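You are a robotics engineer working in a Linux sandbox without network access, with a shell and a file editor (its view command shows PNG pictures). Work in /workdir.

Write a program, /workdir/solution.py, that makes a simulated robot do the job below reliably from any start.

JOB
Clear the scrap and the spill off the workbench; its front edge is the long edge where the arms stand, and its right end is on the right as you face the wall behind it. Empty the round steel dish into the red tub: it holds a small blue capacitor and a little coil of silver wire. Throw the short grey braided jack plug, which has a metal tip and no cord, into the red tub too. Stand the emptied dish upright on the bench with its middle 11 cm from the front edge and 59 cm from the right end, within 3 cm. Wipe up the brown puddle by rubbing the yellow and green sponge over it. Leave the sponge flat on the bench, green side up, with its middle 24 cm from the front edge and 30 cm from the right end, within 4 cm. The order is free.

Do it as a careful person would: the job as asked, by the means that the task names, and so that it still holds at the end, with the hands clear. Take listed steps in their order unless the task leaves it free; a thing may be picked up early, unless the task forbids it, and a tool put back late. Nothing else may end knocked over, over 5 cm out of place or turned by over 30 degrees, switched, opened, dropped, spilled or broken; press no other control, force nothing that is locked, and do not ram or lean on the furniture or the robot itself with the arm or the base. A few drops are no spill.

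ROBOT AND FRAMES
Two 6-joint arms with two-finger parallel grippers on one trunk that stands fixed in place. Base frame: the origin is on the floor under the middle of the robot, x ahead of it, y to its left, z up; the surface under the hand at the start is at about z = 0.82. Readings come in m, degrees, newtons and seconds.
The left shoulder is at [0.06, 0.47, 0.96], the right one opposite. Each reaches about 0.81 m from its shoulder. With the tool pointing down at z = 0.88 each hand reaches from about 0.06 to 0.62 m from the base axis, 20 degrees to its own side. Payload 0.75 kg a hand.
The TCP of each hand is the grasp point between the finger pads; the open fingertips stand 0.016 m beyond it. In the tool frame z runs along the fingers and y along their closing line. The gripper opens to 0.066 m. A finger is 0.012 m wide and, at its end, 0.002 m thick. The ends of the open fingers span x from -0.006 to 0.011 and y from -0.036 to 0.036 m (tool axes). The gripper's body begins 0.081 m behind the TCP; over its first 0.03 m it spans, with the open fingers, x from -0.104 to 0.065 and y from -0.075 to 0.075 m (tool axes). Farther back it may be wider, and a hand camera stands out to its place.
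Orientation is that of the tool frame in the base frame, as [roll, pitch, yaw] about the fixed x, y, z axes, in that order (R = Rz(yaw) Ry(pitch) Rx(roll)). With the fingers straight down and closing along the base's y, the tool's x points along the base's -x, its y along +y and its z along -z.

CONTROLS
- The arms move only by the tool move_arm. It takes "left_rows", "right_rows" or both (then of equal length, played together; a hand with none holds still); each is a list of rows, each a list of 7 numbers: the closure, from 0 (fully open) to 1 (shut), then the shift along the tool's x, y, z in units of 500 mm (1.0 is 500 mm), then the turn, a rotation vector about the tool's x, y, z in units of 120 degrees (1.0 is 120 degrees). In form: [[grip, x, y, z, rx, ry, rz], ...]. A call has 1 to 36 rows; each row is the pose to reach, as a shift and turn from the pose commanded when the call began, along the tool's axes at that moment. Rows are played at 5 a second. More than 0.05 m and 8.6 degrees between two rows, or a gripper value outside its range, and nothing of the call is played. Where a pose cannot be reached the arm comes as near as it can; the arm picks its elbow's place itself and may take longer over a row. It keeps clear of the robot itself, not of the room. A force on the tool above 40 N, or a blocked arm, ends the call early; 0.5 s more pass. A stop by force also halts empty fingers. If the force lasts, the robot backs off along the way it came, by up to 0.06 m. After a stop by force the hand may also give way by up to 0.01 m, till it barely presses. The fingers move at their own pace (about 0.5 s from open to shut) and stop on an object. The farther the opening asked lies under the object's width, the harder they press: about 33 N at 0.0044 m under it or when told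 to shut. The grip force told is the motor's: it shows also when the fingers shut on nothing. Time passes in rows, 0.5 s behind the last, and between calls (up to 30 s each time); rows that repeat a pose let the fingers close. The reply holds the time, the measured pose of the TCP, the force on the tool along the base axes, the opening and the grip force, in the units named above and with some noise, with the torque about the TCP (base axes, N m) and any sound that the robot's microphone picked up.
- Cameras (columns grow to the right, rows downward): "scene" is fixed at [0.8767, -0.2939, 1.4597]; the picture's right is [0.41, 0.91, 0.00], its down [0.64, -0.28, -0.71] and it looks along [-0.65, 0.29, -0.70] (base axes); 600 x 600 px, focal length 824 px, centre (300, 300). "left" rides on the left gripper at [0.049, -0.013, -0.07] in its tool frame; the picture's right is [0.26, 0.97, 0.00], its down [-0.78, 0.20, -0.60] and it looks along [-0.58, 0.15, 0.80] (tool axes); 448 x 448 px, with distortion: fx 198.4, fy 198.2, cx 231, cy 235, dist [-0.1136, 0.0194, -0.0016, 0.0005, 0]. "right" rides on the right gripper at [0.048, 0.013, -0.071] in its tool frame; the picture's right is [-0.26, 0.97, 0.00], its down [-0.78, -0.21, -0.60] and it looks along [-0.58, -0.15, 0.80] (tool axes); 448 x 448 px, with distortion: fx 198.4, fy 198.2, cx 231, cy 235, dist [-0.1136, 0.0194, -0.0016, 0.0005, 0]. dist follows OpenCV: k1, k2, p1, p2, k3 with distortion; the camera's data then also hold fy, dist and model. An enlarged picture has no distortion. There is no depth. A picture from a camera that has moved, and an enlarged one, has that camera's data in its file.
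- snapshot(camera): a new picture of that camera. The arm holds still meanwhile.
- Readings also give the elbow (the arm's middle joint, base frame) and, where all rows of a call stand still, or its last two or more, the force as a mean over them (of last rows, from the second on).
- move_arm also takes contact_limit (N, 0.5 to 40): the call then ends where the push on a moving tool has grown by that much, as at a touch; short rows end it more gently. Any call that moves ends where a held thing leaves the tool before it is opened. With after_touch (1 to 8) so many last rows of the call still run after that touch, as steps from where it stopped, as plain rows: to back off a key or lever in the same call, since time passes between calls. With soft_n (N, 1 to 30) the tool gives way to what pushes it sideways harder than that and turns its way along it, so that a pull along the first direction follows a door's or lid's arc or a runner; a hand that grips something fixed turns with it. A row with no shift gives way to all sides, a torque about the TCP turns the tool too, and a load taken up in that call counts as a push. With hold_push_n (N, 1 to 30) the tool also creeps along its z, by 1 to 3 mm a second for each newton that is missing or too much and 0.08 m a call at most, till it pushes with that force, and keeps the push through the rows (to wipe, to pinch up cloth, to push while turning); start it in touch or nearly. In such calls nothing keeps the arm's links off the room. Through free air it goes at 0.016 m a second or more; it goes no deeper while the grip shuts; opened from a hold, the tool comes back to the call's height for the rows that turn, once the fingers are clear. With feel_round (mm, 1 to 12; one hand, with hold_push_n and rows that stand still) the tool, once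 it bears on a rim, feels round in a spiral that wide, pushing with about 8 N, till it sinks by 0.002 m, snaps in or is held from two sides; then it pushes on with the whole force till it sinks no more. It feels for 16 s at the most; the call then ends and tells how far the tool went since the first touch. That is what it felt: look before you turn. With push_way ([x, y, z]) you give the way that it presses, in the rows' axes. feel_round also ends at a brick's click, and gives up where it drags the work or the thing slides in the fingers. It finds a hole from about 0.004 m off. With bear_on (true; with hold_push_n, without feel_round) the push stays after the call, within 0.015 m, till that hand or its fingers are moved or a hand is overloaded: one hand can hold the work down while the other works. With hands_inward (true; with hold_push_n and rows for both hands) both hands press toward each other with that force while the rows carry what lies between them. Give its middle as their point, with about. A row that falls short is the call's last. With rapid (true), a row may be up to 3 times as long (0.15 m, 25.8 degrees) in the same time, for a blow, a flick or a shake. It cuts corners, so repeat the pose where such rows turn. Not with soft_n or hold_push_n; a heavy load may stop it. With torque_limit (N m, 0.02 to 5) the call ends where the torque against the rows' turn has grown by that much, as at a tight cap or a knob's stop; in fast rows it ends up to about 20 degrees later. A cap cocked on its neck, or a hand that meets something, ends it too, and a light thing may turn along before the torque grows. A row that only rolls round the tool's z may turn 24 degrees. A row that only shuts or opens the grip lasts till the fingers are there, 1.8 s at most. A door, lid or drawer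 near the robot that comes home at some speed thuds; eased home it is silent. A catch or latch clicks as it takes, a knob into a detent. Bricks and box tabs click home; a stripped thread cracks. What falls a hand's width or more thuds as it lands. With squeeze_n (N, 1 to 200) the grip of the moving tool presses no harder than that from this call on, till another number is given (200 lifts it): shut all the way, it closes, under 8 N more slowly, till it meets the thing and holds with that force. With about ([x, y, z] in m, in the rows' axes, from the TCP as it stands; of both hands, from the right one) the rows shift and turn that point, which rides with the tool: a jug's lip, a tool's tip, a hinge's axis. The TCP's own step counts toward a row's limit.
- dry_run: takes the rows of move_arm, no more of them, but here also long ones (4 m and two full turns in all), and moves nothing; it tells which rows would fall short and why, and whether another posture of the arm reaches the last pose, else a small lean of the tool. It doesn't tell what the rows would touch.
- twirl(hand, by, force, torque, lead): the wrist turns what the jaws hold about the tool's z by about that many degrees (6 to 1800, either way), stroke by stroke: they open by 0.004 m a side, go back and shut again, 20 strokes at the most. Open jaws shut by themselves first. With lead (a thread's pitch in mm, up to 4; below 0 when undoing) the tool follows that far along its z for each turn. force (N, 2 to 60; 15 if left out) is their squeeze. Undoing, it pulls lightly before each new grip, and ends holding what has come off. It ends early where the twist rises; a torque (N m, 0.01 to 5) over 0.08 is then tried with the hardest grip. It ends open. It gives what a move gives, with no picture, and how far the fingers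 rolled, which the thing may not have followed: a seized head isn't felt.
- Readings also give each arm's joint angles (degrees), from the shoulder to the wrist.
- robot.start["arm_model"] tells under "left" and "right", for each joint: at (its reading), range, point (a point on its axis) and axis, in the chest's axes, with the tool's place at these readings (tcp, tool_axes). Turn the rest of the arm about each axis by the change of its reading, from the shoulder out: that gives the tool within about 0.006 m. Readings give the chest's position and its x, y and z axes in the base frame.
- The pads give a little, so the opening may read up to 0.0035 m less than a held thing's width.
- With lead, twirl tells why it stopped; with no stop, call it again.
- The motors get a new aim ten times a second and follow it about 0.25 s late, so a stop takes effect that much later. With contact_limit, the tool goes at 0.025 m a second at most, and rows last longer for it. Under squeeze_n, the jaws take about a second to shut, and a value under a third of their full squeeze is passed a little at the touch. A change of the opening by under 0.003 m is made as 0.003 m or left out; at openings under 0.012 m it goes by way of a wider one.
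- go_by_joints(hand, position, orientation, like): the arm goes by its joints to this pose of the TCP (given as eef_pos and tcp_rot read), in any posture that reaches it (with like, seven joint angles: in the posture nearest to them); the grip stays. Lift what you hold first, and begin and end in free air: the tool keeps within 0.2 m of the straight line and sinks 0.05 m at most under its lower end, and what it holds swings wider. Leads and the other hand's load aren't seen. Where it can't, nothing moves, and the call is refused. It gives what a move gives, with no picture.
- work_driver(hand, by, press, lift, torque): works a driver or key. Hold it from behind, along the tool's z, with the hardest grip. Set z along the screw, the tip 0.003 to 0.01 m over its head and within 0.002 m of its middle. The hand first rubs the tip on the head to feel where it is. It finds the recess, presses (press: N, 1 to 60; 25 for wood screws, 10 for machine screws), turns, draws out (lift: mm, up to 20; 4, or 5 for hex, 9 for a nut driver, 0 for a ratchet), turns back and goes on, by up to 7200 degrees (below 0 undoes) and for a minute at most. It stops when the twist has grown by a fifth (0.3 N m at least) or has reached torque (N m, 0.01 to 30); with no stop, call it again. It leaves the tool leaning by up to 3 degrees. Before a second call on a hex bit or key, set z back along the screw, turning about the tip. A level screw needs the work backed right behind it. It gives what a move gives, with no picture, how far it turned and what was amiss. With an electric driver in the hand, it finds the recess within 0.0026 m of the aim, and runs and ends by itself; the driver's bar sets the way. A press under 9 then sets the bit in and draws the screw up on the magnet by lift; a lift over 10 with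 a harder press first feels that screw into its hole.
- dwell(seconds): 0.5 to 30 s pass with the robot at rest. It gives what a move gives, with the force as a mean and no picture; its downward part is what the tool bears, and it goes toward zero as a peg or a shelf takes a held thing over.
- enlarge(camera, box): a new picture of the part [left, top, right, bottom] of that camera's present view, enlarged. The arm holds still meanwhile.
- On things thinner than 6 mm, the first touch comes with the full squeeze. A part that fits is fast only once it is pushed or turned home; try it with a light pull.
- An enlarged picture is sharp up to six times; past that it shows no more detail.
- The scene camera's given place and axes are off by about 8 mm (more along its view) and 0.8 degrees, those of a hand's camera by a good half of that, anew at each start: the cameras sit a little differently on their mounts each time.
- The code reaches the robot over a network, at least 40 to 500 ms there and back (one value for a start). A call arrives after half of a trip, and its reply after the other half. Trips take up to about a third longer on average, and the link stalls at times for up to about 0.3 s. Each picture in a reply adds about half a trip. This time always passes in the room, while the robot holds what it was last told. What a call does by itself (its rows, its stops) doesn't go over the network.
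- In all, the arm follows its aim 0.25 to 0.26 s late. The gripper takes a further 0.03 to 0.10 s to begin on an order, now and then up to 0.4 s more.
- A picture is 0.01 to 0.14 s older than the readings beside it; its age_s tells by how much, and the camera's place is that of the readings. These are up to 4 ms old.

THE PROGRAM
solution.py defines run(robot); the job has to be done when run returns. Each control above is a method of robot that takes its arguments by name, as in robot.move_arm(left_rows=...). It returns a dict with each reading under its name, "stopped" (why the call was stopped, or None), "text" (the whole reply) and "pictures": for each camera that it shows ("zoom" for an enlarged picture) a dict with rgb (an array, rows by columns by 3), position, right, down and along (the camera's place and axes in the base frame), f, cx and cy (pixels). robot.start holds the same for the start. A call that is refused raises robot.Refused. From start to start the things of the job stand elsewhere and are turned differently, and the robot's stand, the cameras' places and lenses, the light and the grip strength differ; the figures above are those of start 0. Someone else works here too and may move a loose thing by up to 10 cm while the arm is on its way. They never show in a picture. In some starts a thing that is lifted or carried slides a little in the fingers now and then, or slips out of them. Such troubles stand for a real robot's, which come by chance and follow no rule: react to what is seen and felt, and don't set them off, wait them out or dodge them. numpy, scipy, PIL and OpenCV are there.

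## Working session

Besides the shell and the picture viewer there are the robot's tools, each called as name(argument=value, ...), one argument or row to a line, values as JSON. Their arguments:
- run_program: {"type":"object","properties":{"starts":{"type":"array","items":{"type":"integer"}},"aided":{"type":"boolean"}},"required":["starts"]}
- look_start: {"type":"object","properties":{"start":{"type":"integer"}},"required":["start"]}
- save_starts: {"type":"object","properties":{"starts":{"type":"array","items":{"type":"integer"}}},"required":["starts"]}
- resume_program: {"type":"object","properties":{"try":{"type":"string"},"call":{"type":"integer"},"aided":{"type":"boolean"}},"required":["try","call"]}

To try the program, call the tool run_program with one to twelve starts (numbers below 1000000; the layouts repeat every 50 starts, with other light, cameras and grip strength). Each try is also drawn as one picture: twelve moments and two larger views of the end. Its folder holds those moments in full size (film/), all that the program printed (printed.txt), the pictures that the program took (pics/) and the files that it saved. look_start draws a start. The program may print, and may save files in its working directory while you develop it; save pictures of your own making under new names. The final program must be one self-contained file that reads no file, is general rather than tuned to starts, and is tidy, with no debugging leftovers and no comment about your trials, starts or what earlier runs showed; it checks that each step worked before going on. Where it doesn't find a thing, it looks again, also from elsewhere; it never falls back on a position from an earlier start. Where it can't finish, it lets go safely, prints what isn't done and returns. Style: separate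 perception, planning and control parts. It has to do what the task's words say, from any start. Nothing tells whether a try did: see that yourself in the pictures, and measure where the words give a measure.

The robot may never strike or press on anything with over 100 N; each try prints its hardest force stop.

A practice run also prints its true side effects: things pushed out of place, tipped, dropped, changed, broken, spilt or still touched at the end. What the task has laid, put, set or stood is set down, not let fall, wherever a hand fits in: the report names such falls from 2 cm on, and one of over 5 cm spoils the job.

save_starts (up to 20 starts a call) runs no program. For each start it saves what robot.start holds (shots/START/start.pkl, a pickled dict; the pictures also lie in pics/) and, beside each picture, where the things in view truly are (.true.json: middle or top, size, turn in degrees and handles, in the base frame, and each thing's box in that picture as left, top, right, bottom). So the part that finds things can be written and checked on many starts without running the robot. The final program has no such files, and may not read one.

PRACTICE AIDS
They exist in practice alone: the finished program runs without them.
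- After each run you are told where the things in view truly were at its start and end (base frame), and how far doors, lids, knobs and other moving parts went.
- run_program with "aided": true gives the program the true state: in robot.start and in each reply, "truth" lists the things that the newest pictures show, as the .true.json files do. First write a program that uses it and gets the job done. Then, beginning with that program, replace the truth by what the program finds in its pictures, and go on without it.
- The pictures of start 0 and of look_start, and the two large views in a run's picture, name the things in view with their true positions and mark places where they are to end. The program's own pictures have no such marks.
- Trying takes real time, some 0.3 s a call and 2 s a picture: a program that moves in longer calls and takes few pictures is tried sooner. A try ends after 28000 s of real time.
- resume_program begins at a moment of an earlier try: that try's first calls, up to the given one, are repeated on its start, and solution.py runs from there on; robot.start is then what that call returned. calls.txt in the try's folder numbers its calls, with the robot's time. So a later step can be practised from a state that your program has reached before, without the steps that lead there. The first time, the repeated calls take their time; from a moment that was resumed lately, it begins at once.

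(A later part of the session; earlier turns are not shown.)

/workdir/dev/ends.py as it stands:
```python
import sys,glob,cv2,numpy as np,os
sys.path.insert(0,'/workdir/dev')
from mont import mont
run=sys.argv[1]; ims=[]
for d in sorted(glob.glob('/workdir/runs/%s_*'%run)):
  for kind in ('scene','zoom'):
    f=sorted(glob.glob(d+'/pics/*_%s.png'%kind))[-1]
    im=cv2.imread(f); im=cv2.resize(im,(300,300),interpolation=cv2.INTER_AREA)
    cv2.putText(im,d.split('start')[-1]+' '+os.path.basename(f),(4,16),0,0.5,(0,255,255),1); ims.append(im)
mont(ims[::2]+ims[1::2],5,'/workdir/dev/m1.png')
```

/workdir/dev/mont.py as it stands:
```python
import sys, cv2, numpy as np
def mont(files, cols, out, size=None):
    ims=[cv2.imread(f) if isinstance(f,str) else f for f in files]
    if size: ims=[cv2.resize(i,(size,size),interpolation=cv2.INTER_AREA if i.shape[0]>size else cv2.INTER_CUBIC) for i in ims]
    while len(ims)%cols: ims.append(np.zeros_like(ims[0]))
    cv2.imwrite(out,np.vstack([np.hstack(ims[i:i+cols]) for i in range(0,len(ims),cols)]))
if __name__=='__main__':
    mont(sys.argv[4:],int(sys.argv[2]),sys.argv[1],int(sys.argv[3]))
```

run_program(
  starts=[1220,1221,1222,1223,1224,1225,1226,1227,1228,1229],
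)

```text
start 1220: the program ran to its end; ended at 339 s after 140 calls; force stops 0; side effects: none; picture: runs/042_start1220/film.png
truly, at the start (base frame, m): blue capacitor middle [0.497, -0.124, 0.83], turned -90.0 degrees; red battery recycling tub middle [0.46, 0.042, 0.847], turned -1.0 degrees; tinned wire coil middle [0.465, -0.13, 0.827], turned -90.0 degrees; braided jack plug middle [0.48, 0.263, 0.824], turned -113.0 degrees; steel dish middle [0.48, -0.13, 0.834], turned -90.0 degrees; workbench front strip top [0.365, 0.35, 0.82], turned -90.0 degrees; sponge middle [0.315, -0.24, 0.836]; microfibre cloth middle [0.368, -0.382, 0.823], its own corners [[0.275, -0.284, 0.823], [0.269, -0.47, 0.823], [0.455, -0.477, 0.823], [0.461, -0.291, 0.823]], 100% lying open; green filter board middle [0.6, -0.08, 0.826], turned -82.0 degrees; bench cleaner bottle middle [0.55, -0.47, 0.932], turned -90.0 degrees; battery pack middle [0.605, 0.243, 0.829], turned -89.0 degrees
truly, at the end (base frame, m): blue capacitor middle [0.496, 0.065, 0.838], turned -118.0 degrees; red battery recycling tub middle [0.46, 0.041, 0.847], turned -1.0 degrees; tinned wire coil middle [0.487, 0.055, 0.831], turned 33.0 degrees; braided jack plug middle [0.477, 0.042, 0.826], turned -16.0 degrees; steel dish middle [0.351, 0.053, 0.834], turned -56.0 degrees; workbench front strip top [0.365, 0.35, 0.82], turned -90.0 degrees; sponge middle [0.484, -0.24, 0.836]; bench cleaner bottle trigger middle [0.55, -0.439, 1.0], turned to -0.0 degrees (shut 0.0, open 20.0); microfibre cloth middle [0.368, -0.382, 0.823], its own corners [[0.275, -0.284, 0.823], [0.269, -0.47, 0.823], [0.455, -0.477, 0.823], [0.461, -0.291, 0.823]], 100% lying open; bench cleaner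 bottle middle [0.55, -0.47, 0.932], turned -90.0 degrees; white battery wire middle [0.582, 0.316, 0.842]; black battery wire middle [0.584, 0.316, 0.843]; flux brush middle [0.581, -0.37, 0.828], turned -10.0 degrees; open radio middle [0.61, 0.406, 0.845], turned -90.0 degrees
truly, parts that move: bench cleaner bottle trigger turns from 0 (shut) to 20 (open) degrees: -0 at the start, -0 to -0 on the way, -0 at the end
Done.

start 1221: the program ran to its end; ended at 317 s after 138 calls; force stops 0; side effects: none; picture: runs/042_start1221/film.png
truly, at the start (base frame, m): blue capacitor middle [0.497, -0.074, 0.83], turned -90.0 degrees; red battery recycling tub middle [0.469, 0.05, 0.847], turned 70.0 degrees; tinned wire coil middle [0.465, -0.08, 0.827], turned -90.0 degrees; braided jack plug middle [0.35, 0.227, 0.824], turned -136.0 degrees; steel dish middle [0.48, -0.08, 0.834], turned -90.0 degrees; workbench front strip top [0.365, 0.4, 0.82], turned -90.0 degrees; sponge middle [0.338, -0.169, 0.836]; bench cleaner bottle trigger middle [0.55, -0.389, 1.0], turned to -0.0 degrees (shut 0.0, open 20.0); microfibre cloth middle [0.368, -0.332, 0.823], its own corners [[0.275, -0.234, 0.823], [0.269, -0.42, 0.823], [0.455, -0.427, 0.823], [0.461, -0.241, 0.823]], 100% lying open; bench cleaner bottle middle [0.55, -0.42, 0.932], turned -90.0 degrees
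truly, at the end (base frame, m): blue capacitor middle [0.498, 0.043, 0.828], turned -102.0 degrees; red battery recycling tub middle [0.469, 0.05, 0.847], turned 70.0 degrees; tinned wire coil middle [0.446, 0.075, 0.825], turned -46.0 degrees; braided jack plug middle [0.473, 0.049, 0.826], turned 132.0 degrees; steel dish middle [0.349, 0.097, 0.834], turned -53.0 degrees; workbench front strip top [0.365, 0.4, 0.82], turned -90.0 degrees; sponge middle [0.477, -0.191, 0.836]; bench cleaner bottle trigger middle [0.55, -0.389, 1.0], turned to -0.0 degrees (shut 0.0, open 20.0); microfibre cloth middle [0.368, -0.332, 0.823], its own corners [[0.275, -0.234, 0.823], [0.269, -0.42, 0.823], [0.455, -0.427, 0.823], [0.461, -0.241, 0.823]], 100% lying open; bench cleaner bottle middle [0.55, -0.42, 0.932], turned -90.0 degrees; black battery wire middle [0.584, 0.366, 0.843]; open radio middle [0.61, 0.456, 0.845], turned -90.0 degrees; flux brush middle [0.581, -0.32, 0.828], turned -10.0 degrees; battery pack middle [0.605, 0.293, 0.829], turned -89.0 degrees
truly, parts that move: bench cleaner bottle trigger turns from 0 (shut) to 20 (open) degrees: -0 at the start, -0 to -0 on the way, -0 at the end; soldering station switch turns from -12 (shut) to 12 (open) degrees: -12 at the start, -12 to -12 on the way, -12 at the end
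Done.

start 1222: the program ran to its end; ended at 427 s after 168 calls; force stops 0; side effects: none; picture: runs/042_start1222/film.png
truly, at the start (base frame, m): blue capacitor middle [0.447, -0.124, 0.83], turned -90.0 degrees; red battery recycling tub middle [0.423, -0.03, 0.847], turned 179.0 degrees; tinned wire coil middle [0.415, -0.13, 0.827], turned -90.0 degrees; braided jack plug middle [0.409, 0.182, 0.824], turned 11.0 degrees; steel dish middle [0.43, -0.13, 0.834], turned -90.0 degrees; workbench front strip top [0.315, 0.35, 0.82], turned -90.0 degrees; sponge middle [0.353, -0.241, 0.836]; microfibre cloth middle [0.318, -0.382, 0.823], its own corners [[0.225, -0.284, 0.823], [0.219, -0.47, 0.823], [0.405, -0.477, 0.823], [0.411, -0.291, 0.823]], 100% lying open; bench cleaner bottle middle [0.5, -0.47, 0.932], turned -90.0 degrees; green filter board middle [0.55, -0.08, 0.826], turned -82.0 degrees; battery pack middle [0.555, 0.243, 0.829], turned -89.0 degrees; back cover middle [0.56, 0.234, 0.824], turned -89.0 degrees; flux brush middle [0.531, -0.37, 0.828], turned -10.0 degrees; flux pen's cap middle [0.592, -0.231, 0.826], turned 0.0 degrees; small hex driver middle [0.643, 0.078, 0.826], turned -154.0 degrees; soldering iron middle [0.686, -0.25, 0.9], turned 0.0 degrees
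truly, at the end (base frame, m): blue capacitor middle [0.398, -0.024, 0.828], turned 77.0 degrees; red battery recycling tub middle [0.424, -0.03, 0.847], turned 180.0 degrees; tinned wire coil middle [0.416, -0.044, 0.83], turned 43.0 degrees; braided jack plug middle [0.443, -0.05, 0.826], turned -79.0 degrees; steel dish middle [0.302, 0.046, 0.834], turned -25.0 degrees; sponge middle [0.427, -0.237, 0.836]; bench cleaner bottle trigger middle [0.5, -0.439, 1.0], turned to -0.0 degrees (shut 0.0, open 20.0); microfibre cloth middle [0.318, -0.382, 0.823], its own corners [[0.225, -0.284, 0.823], [0.219, -0.47, 0.823], [0.405, -0.477, 0.823], [0.411, -0.291, 0.823]], 100% lying open; bench cleaner bottle middle [0.5, -0.47, 0.932], turned -90.0 degrees; flux brush middle [0.531, -0.37, 0.828], turned -10.0 degrees
truly, parts that move: bench cleaner bottle trigger turns from 0 (shut) to 20 (open) degrees: -0 at the start, -0 to -0 on the way, -0 at the end
Done.

start 1223: the program ran to its end; ended at 342 s after 133 calls; force stops 0; side effects: none; picture: runs/042_start1223/film.png
truly, at the start (base frame, m): blue capacitor middle [0.547, -0.124, 0.83], turned -90.0 degrees; red battery recycling tub middle [0.532, -0.014, 0.847], turned -148.0 degrees; tinned wire coil middle [0.515, -0.13, 0.827], turned -90.0 degrees; braided jack plug middle [0.458, 0.218, 0.824], turned -50.0 degrees; steel dish middle [0.53, -0.13, 0.834], turned -90.0 degrees; workbench front strip top [0.415, 0.35, 0.82], turned -90.0 degrees; sponge middle [0.328, -0.188, 0.836]; microfibre cloth middle [0.418, -0.382, 0.823], its own corners [[0.325, -0.284, 0.823], [0.319, -0.47, 0.823], [0.505, -0.477, 0.823], [0.511, -0.291, 0.823]], 100% lying open; bench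 cleaner bottle middle [0.6, -0.47, 0.932], turned -90.0 degrees; green filter board middle [0.65, -0.08, 0.826], turned -82.0 degrees; flux brush middle [0.631, -0.37, 0.828], turned -10.0 degrees; flux pen's cap middle [0.692, -0.231, 0.826], turned 0.0 degrees; flux pen middle [0.692, -0.183, 0.826], turned 0.0 degrees; soldering iron middle [0.786, -0.25, 0.9], turned 0.0 degrees
truly, at the end (base frame, m): blue capacitor middle [0.556, -0.025, 0.828], turned -13.0 degrees; red battery recycling tub middle [0.532, -0.014, 0.847], turned -148.0 degrees; tinned wire coil middle [0.556, -0.041, 0.825], turned 179.0 degrees; braided jack plug middle [0.547, -0.014, 0.826], turned -13.0 degrees; steel dish middle [0.394, 0.051, 0.834], turned -114.0 degrees; workbench front strip top [0.415, 0.35, 0.82], turned -90.0 degrees; sponge middle [0.526, -0.24, 0.836]; microfibre cloth middle [0.418, -0.382, 0.823], its own corners [[0.325, -0.284, 0.823], [0.319, -0.47, 0.823], [0.505, -0.477, 0.823], [0.511, -0.291, 0.823]], 100% lying open; bench cleaner bottle trigger middle [0.6, -0.439, 1.0], turned to -0.0 degrees (shut 0.0, open 20.0); bench cleaner bottle middle [0.6, -0.47, 0.932], turned -90.0 degrees
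truly, parts that move: bench cleaner bottle trigger turns from 0 (shut) to 20 (open) degrees: -0 at the start, -0 to -0 on the way, -0 at the end
Done.

start 1224: the program ran to its end; ended at 320 s after 131 calls; force stops 0; side effects: none; picture: runs/042_start1224/film.png
truly, at the start (base frame, m): blue capacitor middle [0.547, -0.024, 0.83], turned -90.0 degrees; red battery recycling tub middle [0.53, 0.157, 0.847], turned -57.0 degrees; tinned wire coil middle [0.515, -0.03, 0.827], turned -90.0 degrees; braided jack plug middle [0.367, 0.203, 0.824], turned -146.0 degrees; steel dish middle [0.53, -0.03, 0.834], turned -90.0 degrees; workbench front strip top [0.415, 0.45, 0.82], turned -90.0 degrees; sponge middle [0.499, -0.133, 0.836]; microfibre cloth middle [0.418, -0.282, 0.823], its own corners [[0.325, -0.184, 0.823], [0.319, -0.37, 0.823], [0.505, -0.377, 0.823], [0.511, -0.191, 0.823]], 100% lying open; bench cleaner bottle trigger middle [0.6, -0.339, 1.0], turned to -0.0 degrees (shut 0.0, open 20.0); green filter board middle [0.65, 0.02, 0.826], turned -82.0 degrees
truly, at the end (base frame, m): blue capacitor middle [0.521, 0.109, 0.838], turned -7.0 degrees; red battery recycling tub middle [0.53, 0.157, 0.847], turned -57.0 degrees; tinned wire coil middle [0.559, 0.17, 0.829], turned -111.0 degrees; braided jack plug middle [0.539, 0.144, 0.826], turned 149.0 degrees; steel dish middle [0.399, 0.151, 0.834], turned -43.0 degrees; workbench front strip top [0.415, 0.45, 0.82], turned -90.0 degrees; sponge middle [0.531, -0.139, 0.836]; microfibre cloth middle [0.418, -0.282, 0.823], its own corners [[0.325, -0.184, 0.823], [0.319, -0.37, 0.823], [0.505, -0.377, 0.823], [0.511, -0.191, 0.823]], 100% lying open;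 bench cleaner bottle trigger middle [0.6, -0.339, 1.0], turned to -0.0 degrees (shut 0.0, open 20.0); bench cleaner bottle middle [0.6, -0.37, 0.932], turned -90.0 degrees; white battery wire middle [0.632, 0.416, 0.842]; black battery wire middle [0.634, 0.416, 0.843]
truly, parts that move: bench cleaner bottle trigger turns from 0 (shut) to 20 (open) degrees: -0 at the start, -0 to -0 on the way, -0 at the end
Done.

start 1225: the program ran to its end; ended at 343 s after 136 calls; force stops 0; side effects: none; picture: runs/042_start1225/film.png
truly, at the start (base frame, m): blue capacitor middle [0.497, -0.074, 0.83], turned -90.0 degrees; red battery recycling tub middle [0.482, 0.034, 0.847], turned 173.0 degrees; tinned wire coil middle [0.465, -0.08, 0.827], turned -90.0 degrees; braided jack plug middle [0.402, 0.272, 0.824], turned 34.0 degrees; steel dish middle [0.48, -0.08, 0.834], turned -90.0 degrees; workbench front strip top [0.365, 0.4, 0.82], turned -90.0 degrees; sponge middle [0.347, -0.164, 0.836]; microfibre cloth middle [0.368, -0.332, 0.823], its own corners [[0.275, -0.234, 0.823], [0.269, -0.42, 0.823], [0.455, -0.427, 0.823], [0.461, -0.241, 0.823]], 100% lying open; bench cleaner bottle middle [0.55, -0.42, 0.932], turned -90.0 degrees; flux brush middle [0.581, -0.32, 0.828], turned -10.0 degrees; flux pen's cap middle [0.642, -0.181, 0.826], turned 0.0 degrees; flux pen middle [0.642, -0.133, 0.826], turned 0.0 degrees; green filter board middle [0.6, -0.03, 0.826], turned -82.0 degrees; soldering iron middle [0.736, -0.2, 0.9], turned 0.0 degrees; battery pack middle [0.605, 0.293, 0.829], turned -89.0 degrees; back cover middle [0.61, 0.284, 0.824], turned -89.0 degrees
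truly, at the end (base frame, m): blue capacitor middle [0.518, 0.032, 0.828], turned -114.0 degrees; red battery recycling tub middle [0.482, 0.034, 0.847], turned 173.0 degrees; tinned wire coil middle [0.506, 0.004, 0.825], turned 93.0 degrees; braided jack plug middle [0.508, 0.05, 0.826], turned -43.0 degrees; steel dish middle [0.35, 0.103, 0.834], turned -133.0 degrees; workbench front strip top [0.365, 0.4, 0.82], turned -90.0 degrees; sponge middle [0.482, -0.187, 0.836]; bench cleaner bottle trigger middle [0.55, -0.389, 1.0], turned to -0.0 degrees (shut 0.0, open 20.0); microfibre cloth middle [0.368, -0.332, 0.823], its own corners [[0.275, -0.234, 0.823], [0.269, -0.42, 0.823], [0.455, -0.427, 0.823], [0.461, -0.241, 0.823]], 100% lying open; bench cleaner bottle middle [0.55, -0.42, 0.932], turned -90.0 degrees; black battery wire middle [0.584, 0.366, 0.843]; open radio middle [0.61, 0.456, 0.845], turned -90.0 degrees; flux brush middle [0.581, -0.32, 0.828], turned -10.0 degrees; battery pack middle [0.605, 0.293, 0.829], turned -89.0 degrees
truly, parts that move: bench cleaner bottle trigger turns from 0 (shut) to 20 (open) degrees: -0 at the start, -0 to -0 on the way, -0 at the end
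Done.

start 1226: the program ran to its end; ended at 308 s after 129 calls; force stops 0; side effects: none; picture: runs/042_start1226/film.png
truly, at the start (base frame, m): blue capacitor middle [0.497, -0.074, 0.83], turned -90.0 degrees; red battery recycling tub middle [0.478, 0.068, 0.847], turned 68.0 degrees; tinned wire coil middle [0.465, -0.08, 0.827], turned -90.0 degrees; braided jack plug middle [0.404, 0.303, 0.824], turned 7.0 degrees; steel dish middle [0.48, -0.08, 0.834], turned -90.0 degrees; workbench front strip top [0.365, 0.4, 0.82], turned -90.0 degrees; sponge middle [0.3, -0.171, 0.836]; microfibre cloth middle [0.368, -0.332, 0.823], its own corners [[0.275, -0.234, 0.823], [0.269, -0.42, 0.823], [0.455, -0.427, 0.823], [0.461, -0.241, 0.823]], 100% lying open; bench cleaner bottle trigger middle [0.55, -0.389, 1.0], turned to -0.0 degrees (shut 0.0, open 20.0); green filter board middle [0.6, -0.03, 0.826], turned -82.0 degrees; battery pack middle [0.605, 0.293, 0.829], turned -89.0 degrees; bench cleaner bottle middle [0.55, -0.42, 0.932], turned -90.0 degrees; flux pen middle [0.642, -0.133, 0.826], turned 0.0 degrees; back cover middle [0.61, 0.284, 0.824], turned -89.0 degrees; flux pen's cap middle [0.642, -0.181, 0.826], turned 0.0 degrees; flux brush middle [0.581, -0.32, 0.828], turned -10.0 degrees
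truly, at the end (base frame, m): blue capacitor middle [0.451, 0.041, 0.828], turned -24.0 degrees; red battery recycling tub middle [0.478, 0.068, 0.847], turned 67.0 degrees; tinned wire coil middle [0.462, 0.111, 0.831], turned -48.0 degrees; braided jack plug middle [0.49, 0.075, 0.826], turned -8.0 degrees; steel dish middle [0.35, 0.1, 0.834], turned -70.0 degrees; workbench front strip top [0.365, 0.4, 0.82], turned -90.0 degrees; sponge middle [0.481, -0.189, 0.836]; bench cleaner bottle trigger middle [0.55, -0.389, 1.0], turned to -0.0 degrees (shut 0.0, open 20.0); microfibre cloth middle [0.368, -0.332, 0.823], its own corners [[0.275, -0.234, 0.823], [0.269, -0.42, 0.823], [0.455, -0.427, 0.823], [0.461, -0.241, 0.823]], 100% lying open; bench cleaner bottle middle [0.55, -0.42, 0.932], turned -90.0 degrees; white battery wire middle [0.582, 0.366, 0.842]; black battery wire middle [0.584, 0.366, 0.843]; open radio middle [0.61, 0.456, 0.845], turned -90.0 degrees; flux brush middle [0.581, -0.32, 0.828], turned -10.0 degrees; battery pack middle [0.605, 0.293, 0.829], turned -89.0 degrees
truly, parts that move: bench cleaner bottle trigger turns from 0 (shut) to 20 (open) degrees: -0 at the start, -0 to -0 on the way, -0 at the end
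Done.

start 1227: the program ran to its end; ended at 305 s after 131 calls; force stops 0; side effects: none; picture: runs/042_start1227/film.png
truly, at the start (base frame, m): blue capacitor middle [0.497, -0.024, 0.83], turned -90.0 degrees; red battery recycling tub middle [0.467, 0.121, 0.847], turned 29.0 degrees; tinned wire coil middle [0.465, -0.03, 0.827], turned -90.0 degrees; braided jack plug middle [0.407, 0.329, 0.824], turned 143.0 degrees; steel dish middle [0.48, -0.03, 0.834], turned -90.0 degrees; workbench front strip top [0.365, 0.45, 0.82], turned -90.0 degrees; sponge middle [0.3, -0.12, 0.836]; microfibre cloth middle [0.368, -0.282, 0.823], its own corners [[0.275, -0.184, 0.823], [0.269, -0.37, 0.823], [0.455, -0.377, 0.823], [0.461, -0.191, 0.823]], 100% lying open; bench cleaner bottle trigger middle [0.55, -0.339, 1.0], turned to -0.0 degrees (shut 0.0, open 20.0); bench cleaner bottle middle [0.55, -0.37, 0.932], turned -90.0 degrees; flux brush middle [0.581, -0.27, 0.828], turned -10.0 degrees; green filter board middle [0.6, 0.02, 0.826], turned -82.0 degrees; flux pen's cap middle [0.642, -0.131, 0.826], turned 0.0 degrees; flux pen middle [0.642, -0.083, 0.826], turned 0.0 degrees; battery pack middle [0.605, 0.343, 0.829], turned -89.0 degrees; back cover middle [0.61, 0.334, 0.824], turned -89.0 degrees
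truly, at the end (base frame, m): blue capacitor middle [0.453, 0.135, 0.828], turned 70.0 degrees; red battery recycling tub middle [0.467, 0.121, 0.847], turned 29.0 degrees; tinned wire coil middle [0.473, 0.156, 0.825], turned 121.0 degrees; braided jack plug middle [0.458, 0.117, 0.826], turned 138.0 degrees; steel dish middle [0.348, 0.151, 0.834], turned -64.0 degrees; workbench front strip top [0.365, 0.45, 0.82], turned -90.0 degrees; sponge middle [0.483, -0.138, 0.836]; bench cleaner bottle trigger middle [0.55, -0.339, 1.0], turned to -0.0 degrees (shut 0.0, open 20.0); microfibre cloth middle [0.368, -0.282, 0.823], its own corners [[0.275, -0.184, 0.823], [0.269, -0.37, 0.823], [0.455, -0.377, 0.823], [0.461, -0.191, 0.823]], 100% lying open; bench cleaner bottle middle [0.55, -0.37, 0.932], turned -90.0 degrees; black battery wire middle [0.584, 0.416, 0.843]; open radio middle [0.61, 0.506, 0.845], turned -90.0 degrees; battery pack middle [0.605, 0.343, 0.829], turned -89.0 degrees; back cover middle [0.61, 0.334, 0.824], turned -89.0 degrees; flux brush middle [0.581, -0.27, 0.828], turned -10.0 degrees
truly, parts that move: bench cleaner bottle trigger turns from 0 (shut) to 20 (open) degrees: -0 at the start, -0 to -0 on the way, -0 at the end
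Done.

start 1228: the program ran to its end; ended at 353 s after 136 calls; force stops 0; side effects: none; picture: runs/042_start1228/film.png
truly, at the start (base frame, m): blue capacitor middle [0.447, -0.074, 0.83], turned -90.0 degrees; red battery recycling tub middle [0.425, 0.056, 0.847], turned -95.0 degrees; tinned wire coil middle [0.415, -0.08, 0.827], turned -90.0 degrees; braided jack plug middle [0.32, 0.274, 0.824], turned 82.0 degrees; steel dish middle [0.43, -0.08, 0.834], turned -90.0 degrees; workbench front strip top [0.315, 0.4, 0.82], turned -90.0 degrees; sponge middle [0.334, -0.176, 0.836]; microfibre cloth middle [0.318, -0.332, 0.823], its own corners [[0.225, -0.235, 0.823], [0.219, -0.42, 0.823], [0.405, -0.427, 0.823], [0.411, -0.241, 0.823]], 100% lying open; green filter board middle [0.55, -0.03, 0.826], turned -82.0 degrees; flux pen middle [0.592, -0.134, 0.826], turned 0.0 degrees; flux pen's cap middle [0.592, -0.181, 0.826], turned 0.0 degrees; bench cleaner bottle middle [0.5, -0.42, 0.932], turned -90.0 degrees; flux brush middle [0.531, -0.32, 0.828], turned -10.0 degrees; soldering iron middle [0.686, -0.2, 0.9], turned 0.0 degrees; solder reel middle [0.678, -0.117, 0.834], turned -90.0 degrees; small hex driver middle [0.643, 0.128, 0.826], turned -154.0 degrees
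truly, at the end (base frame, m): blue capacitor middle [0.453, 0.033, 0.828], turned 92.0 degrees; red battery recycling tub middle [0.425, 0.056, 0.847], turned -95.0 degrees; tinned wire coil middle [0.418, 0.074, 0.825], turned 29.0 degrees; braided jack plug middle [0.429, 0.048, 0.826], turned 130.0 degrees; steel dish middle [0.301, 0.096, 0.834], turned -80.0 degrees; sponge middle [0.429, -0.191, 0.836]; bench cleaner bottle trigger middle [0.5, -0.389, 1.0], turned to -0.0 degrees (shut 0.0, open 20.0); microfibre cloth middle [0.318, -0.332, 0.823], its own corners [[0.225, -0.235, 0.823], [0.219, -0.42, 0.823], [0.405, -0.427, 0.823], [0.411, -0.241, 0.823]], 100% lying open; bench cleaner bottle middle [0.5, -0.42, 0.932], turned -90.0 degrees; black battery wire middle [0.534, 0.366, 0.843]; open radio middle [0.56, 0.456, 0.845], turned -90.0 degrees; flux brush middle [0.531, -0.32, 0.828], turned -10.0 degrees; battery pack middle [0.556, 0.292, 0.829], turned -89.0 degrees; back cover middle [0.56, 0.284, 0.824], turned -89.0 degrees; silicone work mat middle [0.618, 0.392, 0.822], turned -87.0 degrees
truly, parts that move: bench cleaner bottle trigger turns from 0 (shut) to 20 (open) degrees: -0 at the start, -0 to -0 on the way, -0 at the end
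Done.

start 1229: the program ran to its end; ended at 318 s after 135 calls; force stops 0; side effects: none; picture: runs/042_start1229/film.png
truly, at the start (base frame, m): blue capacitor middle [0.497, -0.074, 0.83], turned -90.0 degrees; red battery recycling tub middle [0.48, 0.065, 0.847], turned -144.0 degrees; tinned wire coil middle [0.465, -0.08, 0.827], turned -90.0 degrees; braided jack plug middle [0.348, 0.284, 0.824], turned -79.0 degrees; steel dish middle [0.48, -0.08, 0.834], turned -90.0 degrees; workbench front strip top [0.365, 0.4, 0.82], turned -90.0 degrees; sponge middle [0.281, -0.158, 0.836]; microfibre cloth middle [0.368, -0.332, 0.823], its own corners [[0.275, -0.235, 0.823], [0.269, -0.42, 0.823], [0.455, -0.427, 0.823], [0.461, -0.241, 0.823]], 100% lying open; bench cleaner bottle middle [0.55, -0.42, 0.932], turned -90.0 degrees; flux brush middle [0.581, -0.32, 0.828], turned -10.0 degrees; flux pen's cap middle [0.642, -0.181, 0.826], turned 0.0 degrees; flux pen middle [0.642, -0.134, 0.826], turned 0.0 degrees; green filter board middle [0.6, -0.03, 0.826], turned -82.0 degrees; soldering iron middle [0.736, -0.2, 0.9], turned 0.0 degrees; battery pack middle [0.606, 0.292, 0.829], turned -89.0 degrees; back cover middle [0.61, 0.284, 0.824], turned -89.0 degrees
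truly, at the end (base frame, m): blue capacitor middle [0.496, 0.102, 0.828], turned 123.0 degrees; red battery recycling tub middle [0.48, 0.065, 0.847], turned -144.0 degrees; tinned wire coil middle [0.519, 0.053, 0.829], turned -19.0 degrees; braided jack plug middle [0.481, 0.05, 0.826], turned -25.0 degrees; steel dish middle [0.349, 0.097, 0.834], turned -75.0 degrees; sponge middle [0.477, -0.188, 0.836]; bench cleaner bottle trigger middle [0.55, -0.389, 1.0], turned to -0.0 degrees (shut 0.0, open 20.0); microfibre cloth middle [0.368, -0.332, 0.823], its own corners [[0.275, -0.235, 0.823], [0.269, -0.42, 0.823], [0.455, -0.427, 0.823], [0.461, -0.241, 0.823]], 100% lying open; bench cleaner bottle middle [0.55, -0.42, 0.932], turned -90.0 degrees; white battery wire middle [0.582, 0.366, 0.842]; open radio middle [0.61, 0.456, 0.845], turned -90.0 degrees; flux brush middle [0.581, -0.32, 0.828], turned -10.0 degrees
truly, parts that move: bench cleaner bottle trigger turns from 0 (shut) to 20 (open) degrees: -0 at the start, -0 to -0 on the way, -0 at the end
Done.
```

```bash
cd /workdir; python -B dev/ends.py 042; ls runs/042_start1222/pics | grep png | tr '\n' ' ' | sed 's/.png//g'
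```

```text
000_left 000_right 000_scene 003_right 006_right 008_right 012_left 014_left 017_scene 018_scene 019_scene 020_zoom 024_right 026_right 027_zoom 032_scene 033_scene 034_zoom 038_left 041_left 045_left 051_left 052_left 065_right 067_right 068_zoom 073_scene 074_zoom 078_right 080_right 081_zoom 085_scene 086_scene 087_zoom 091_right 093_right 095_right 099_right 102_right 103_right 108_right 111_right 113_right 115_right 118_right 119_right 123_right 132_right 134_right 135_zoom 139_scene 140_zoom 143_right 145_right 146_zoom 150_scene 152_right 156_right 161_right 168_right 178_right 182_right 191_scene 192_zoom 195_right 197_right 198_zoom 
```

View /workdir/dev/m1.png

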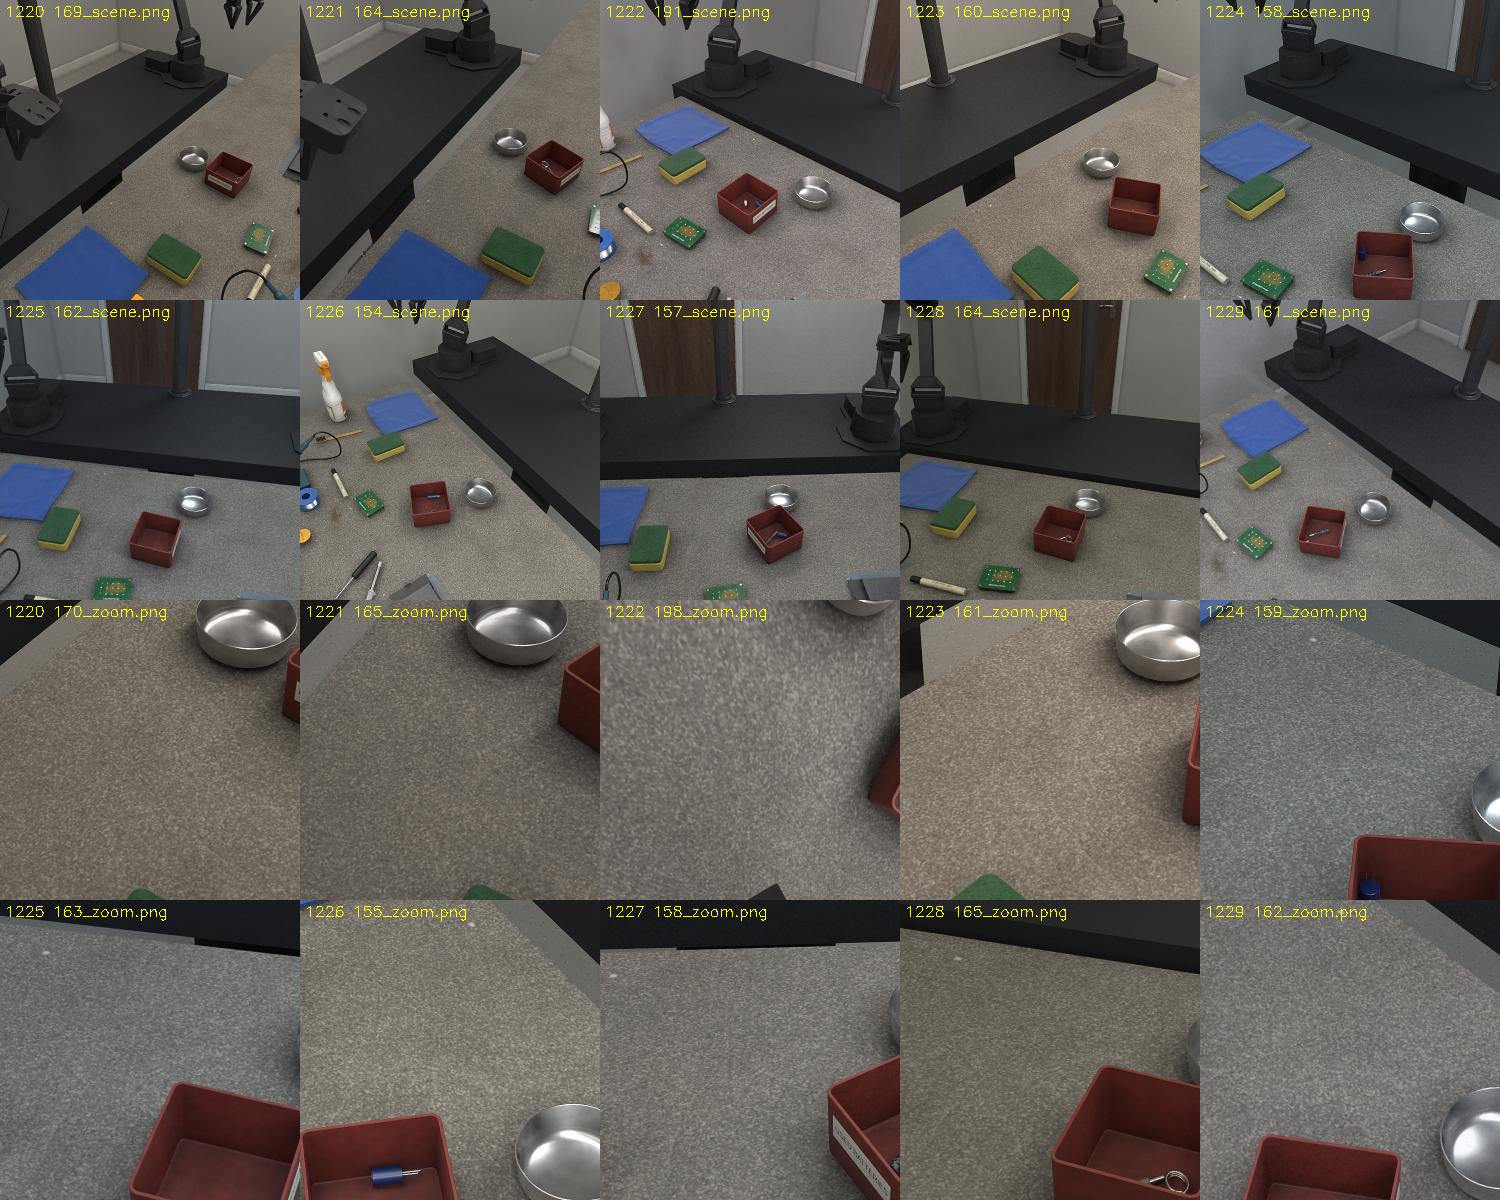

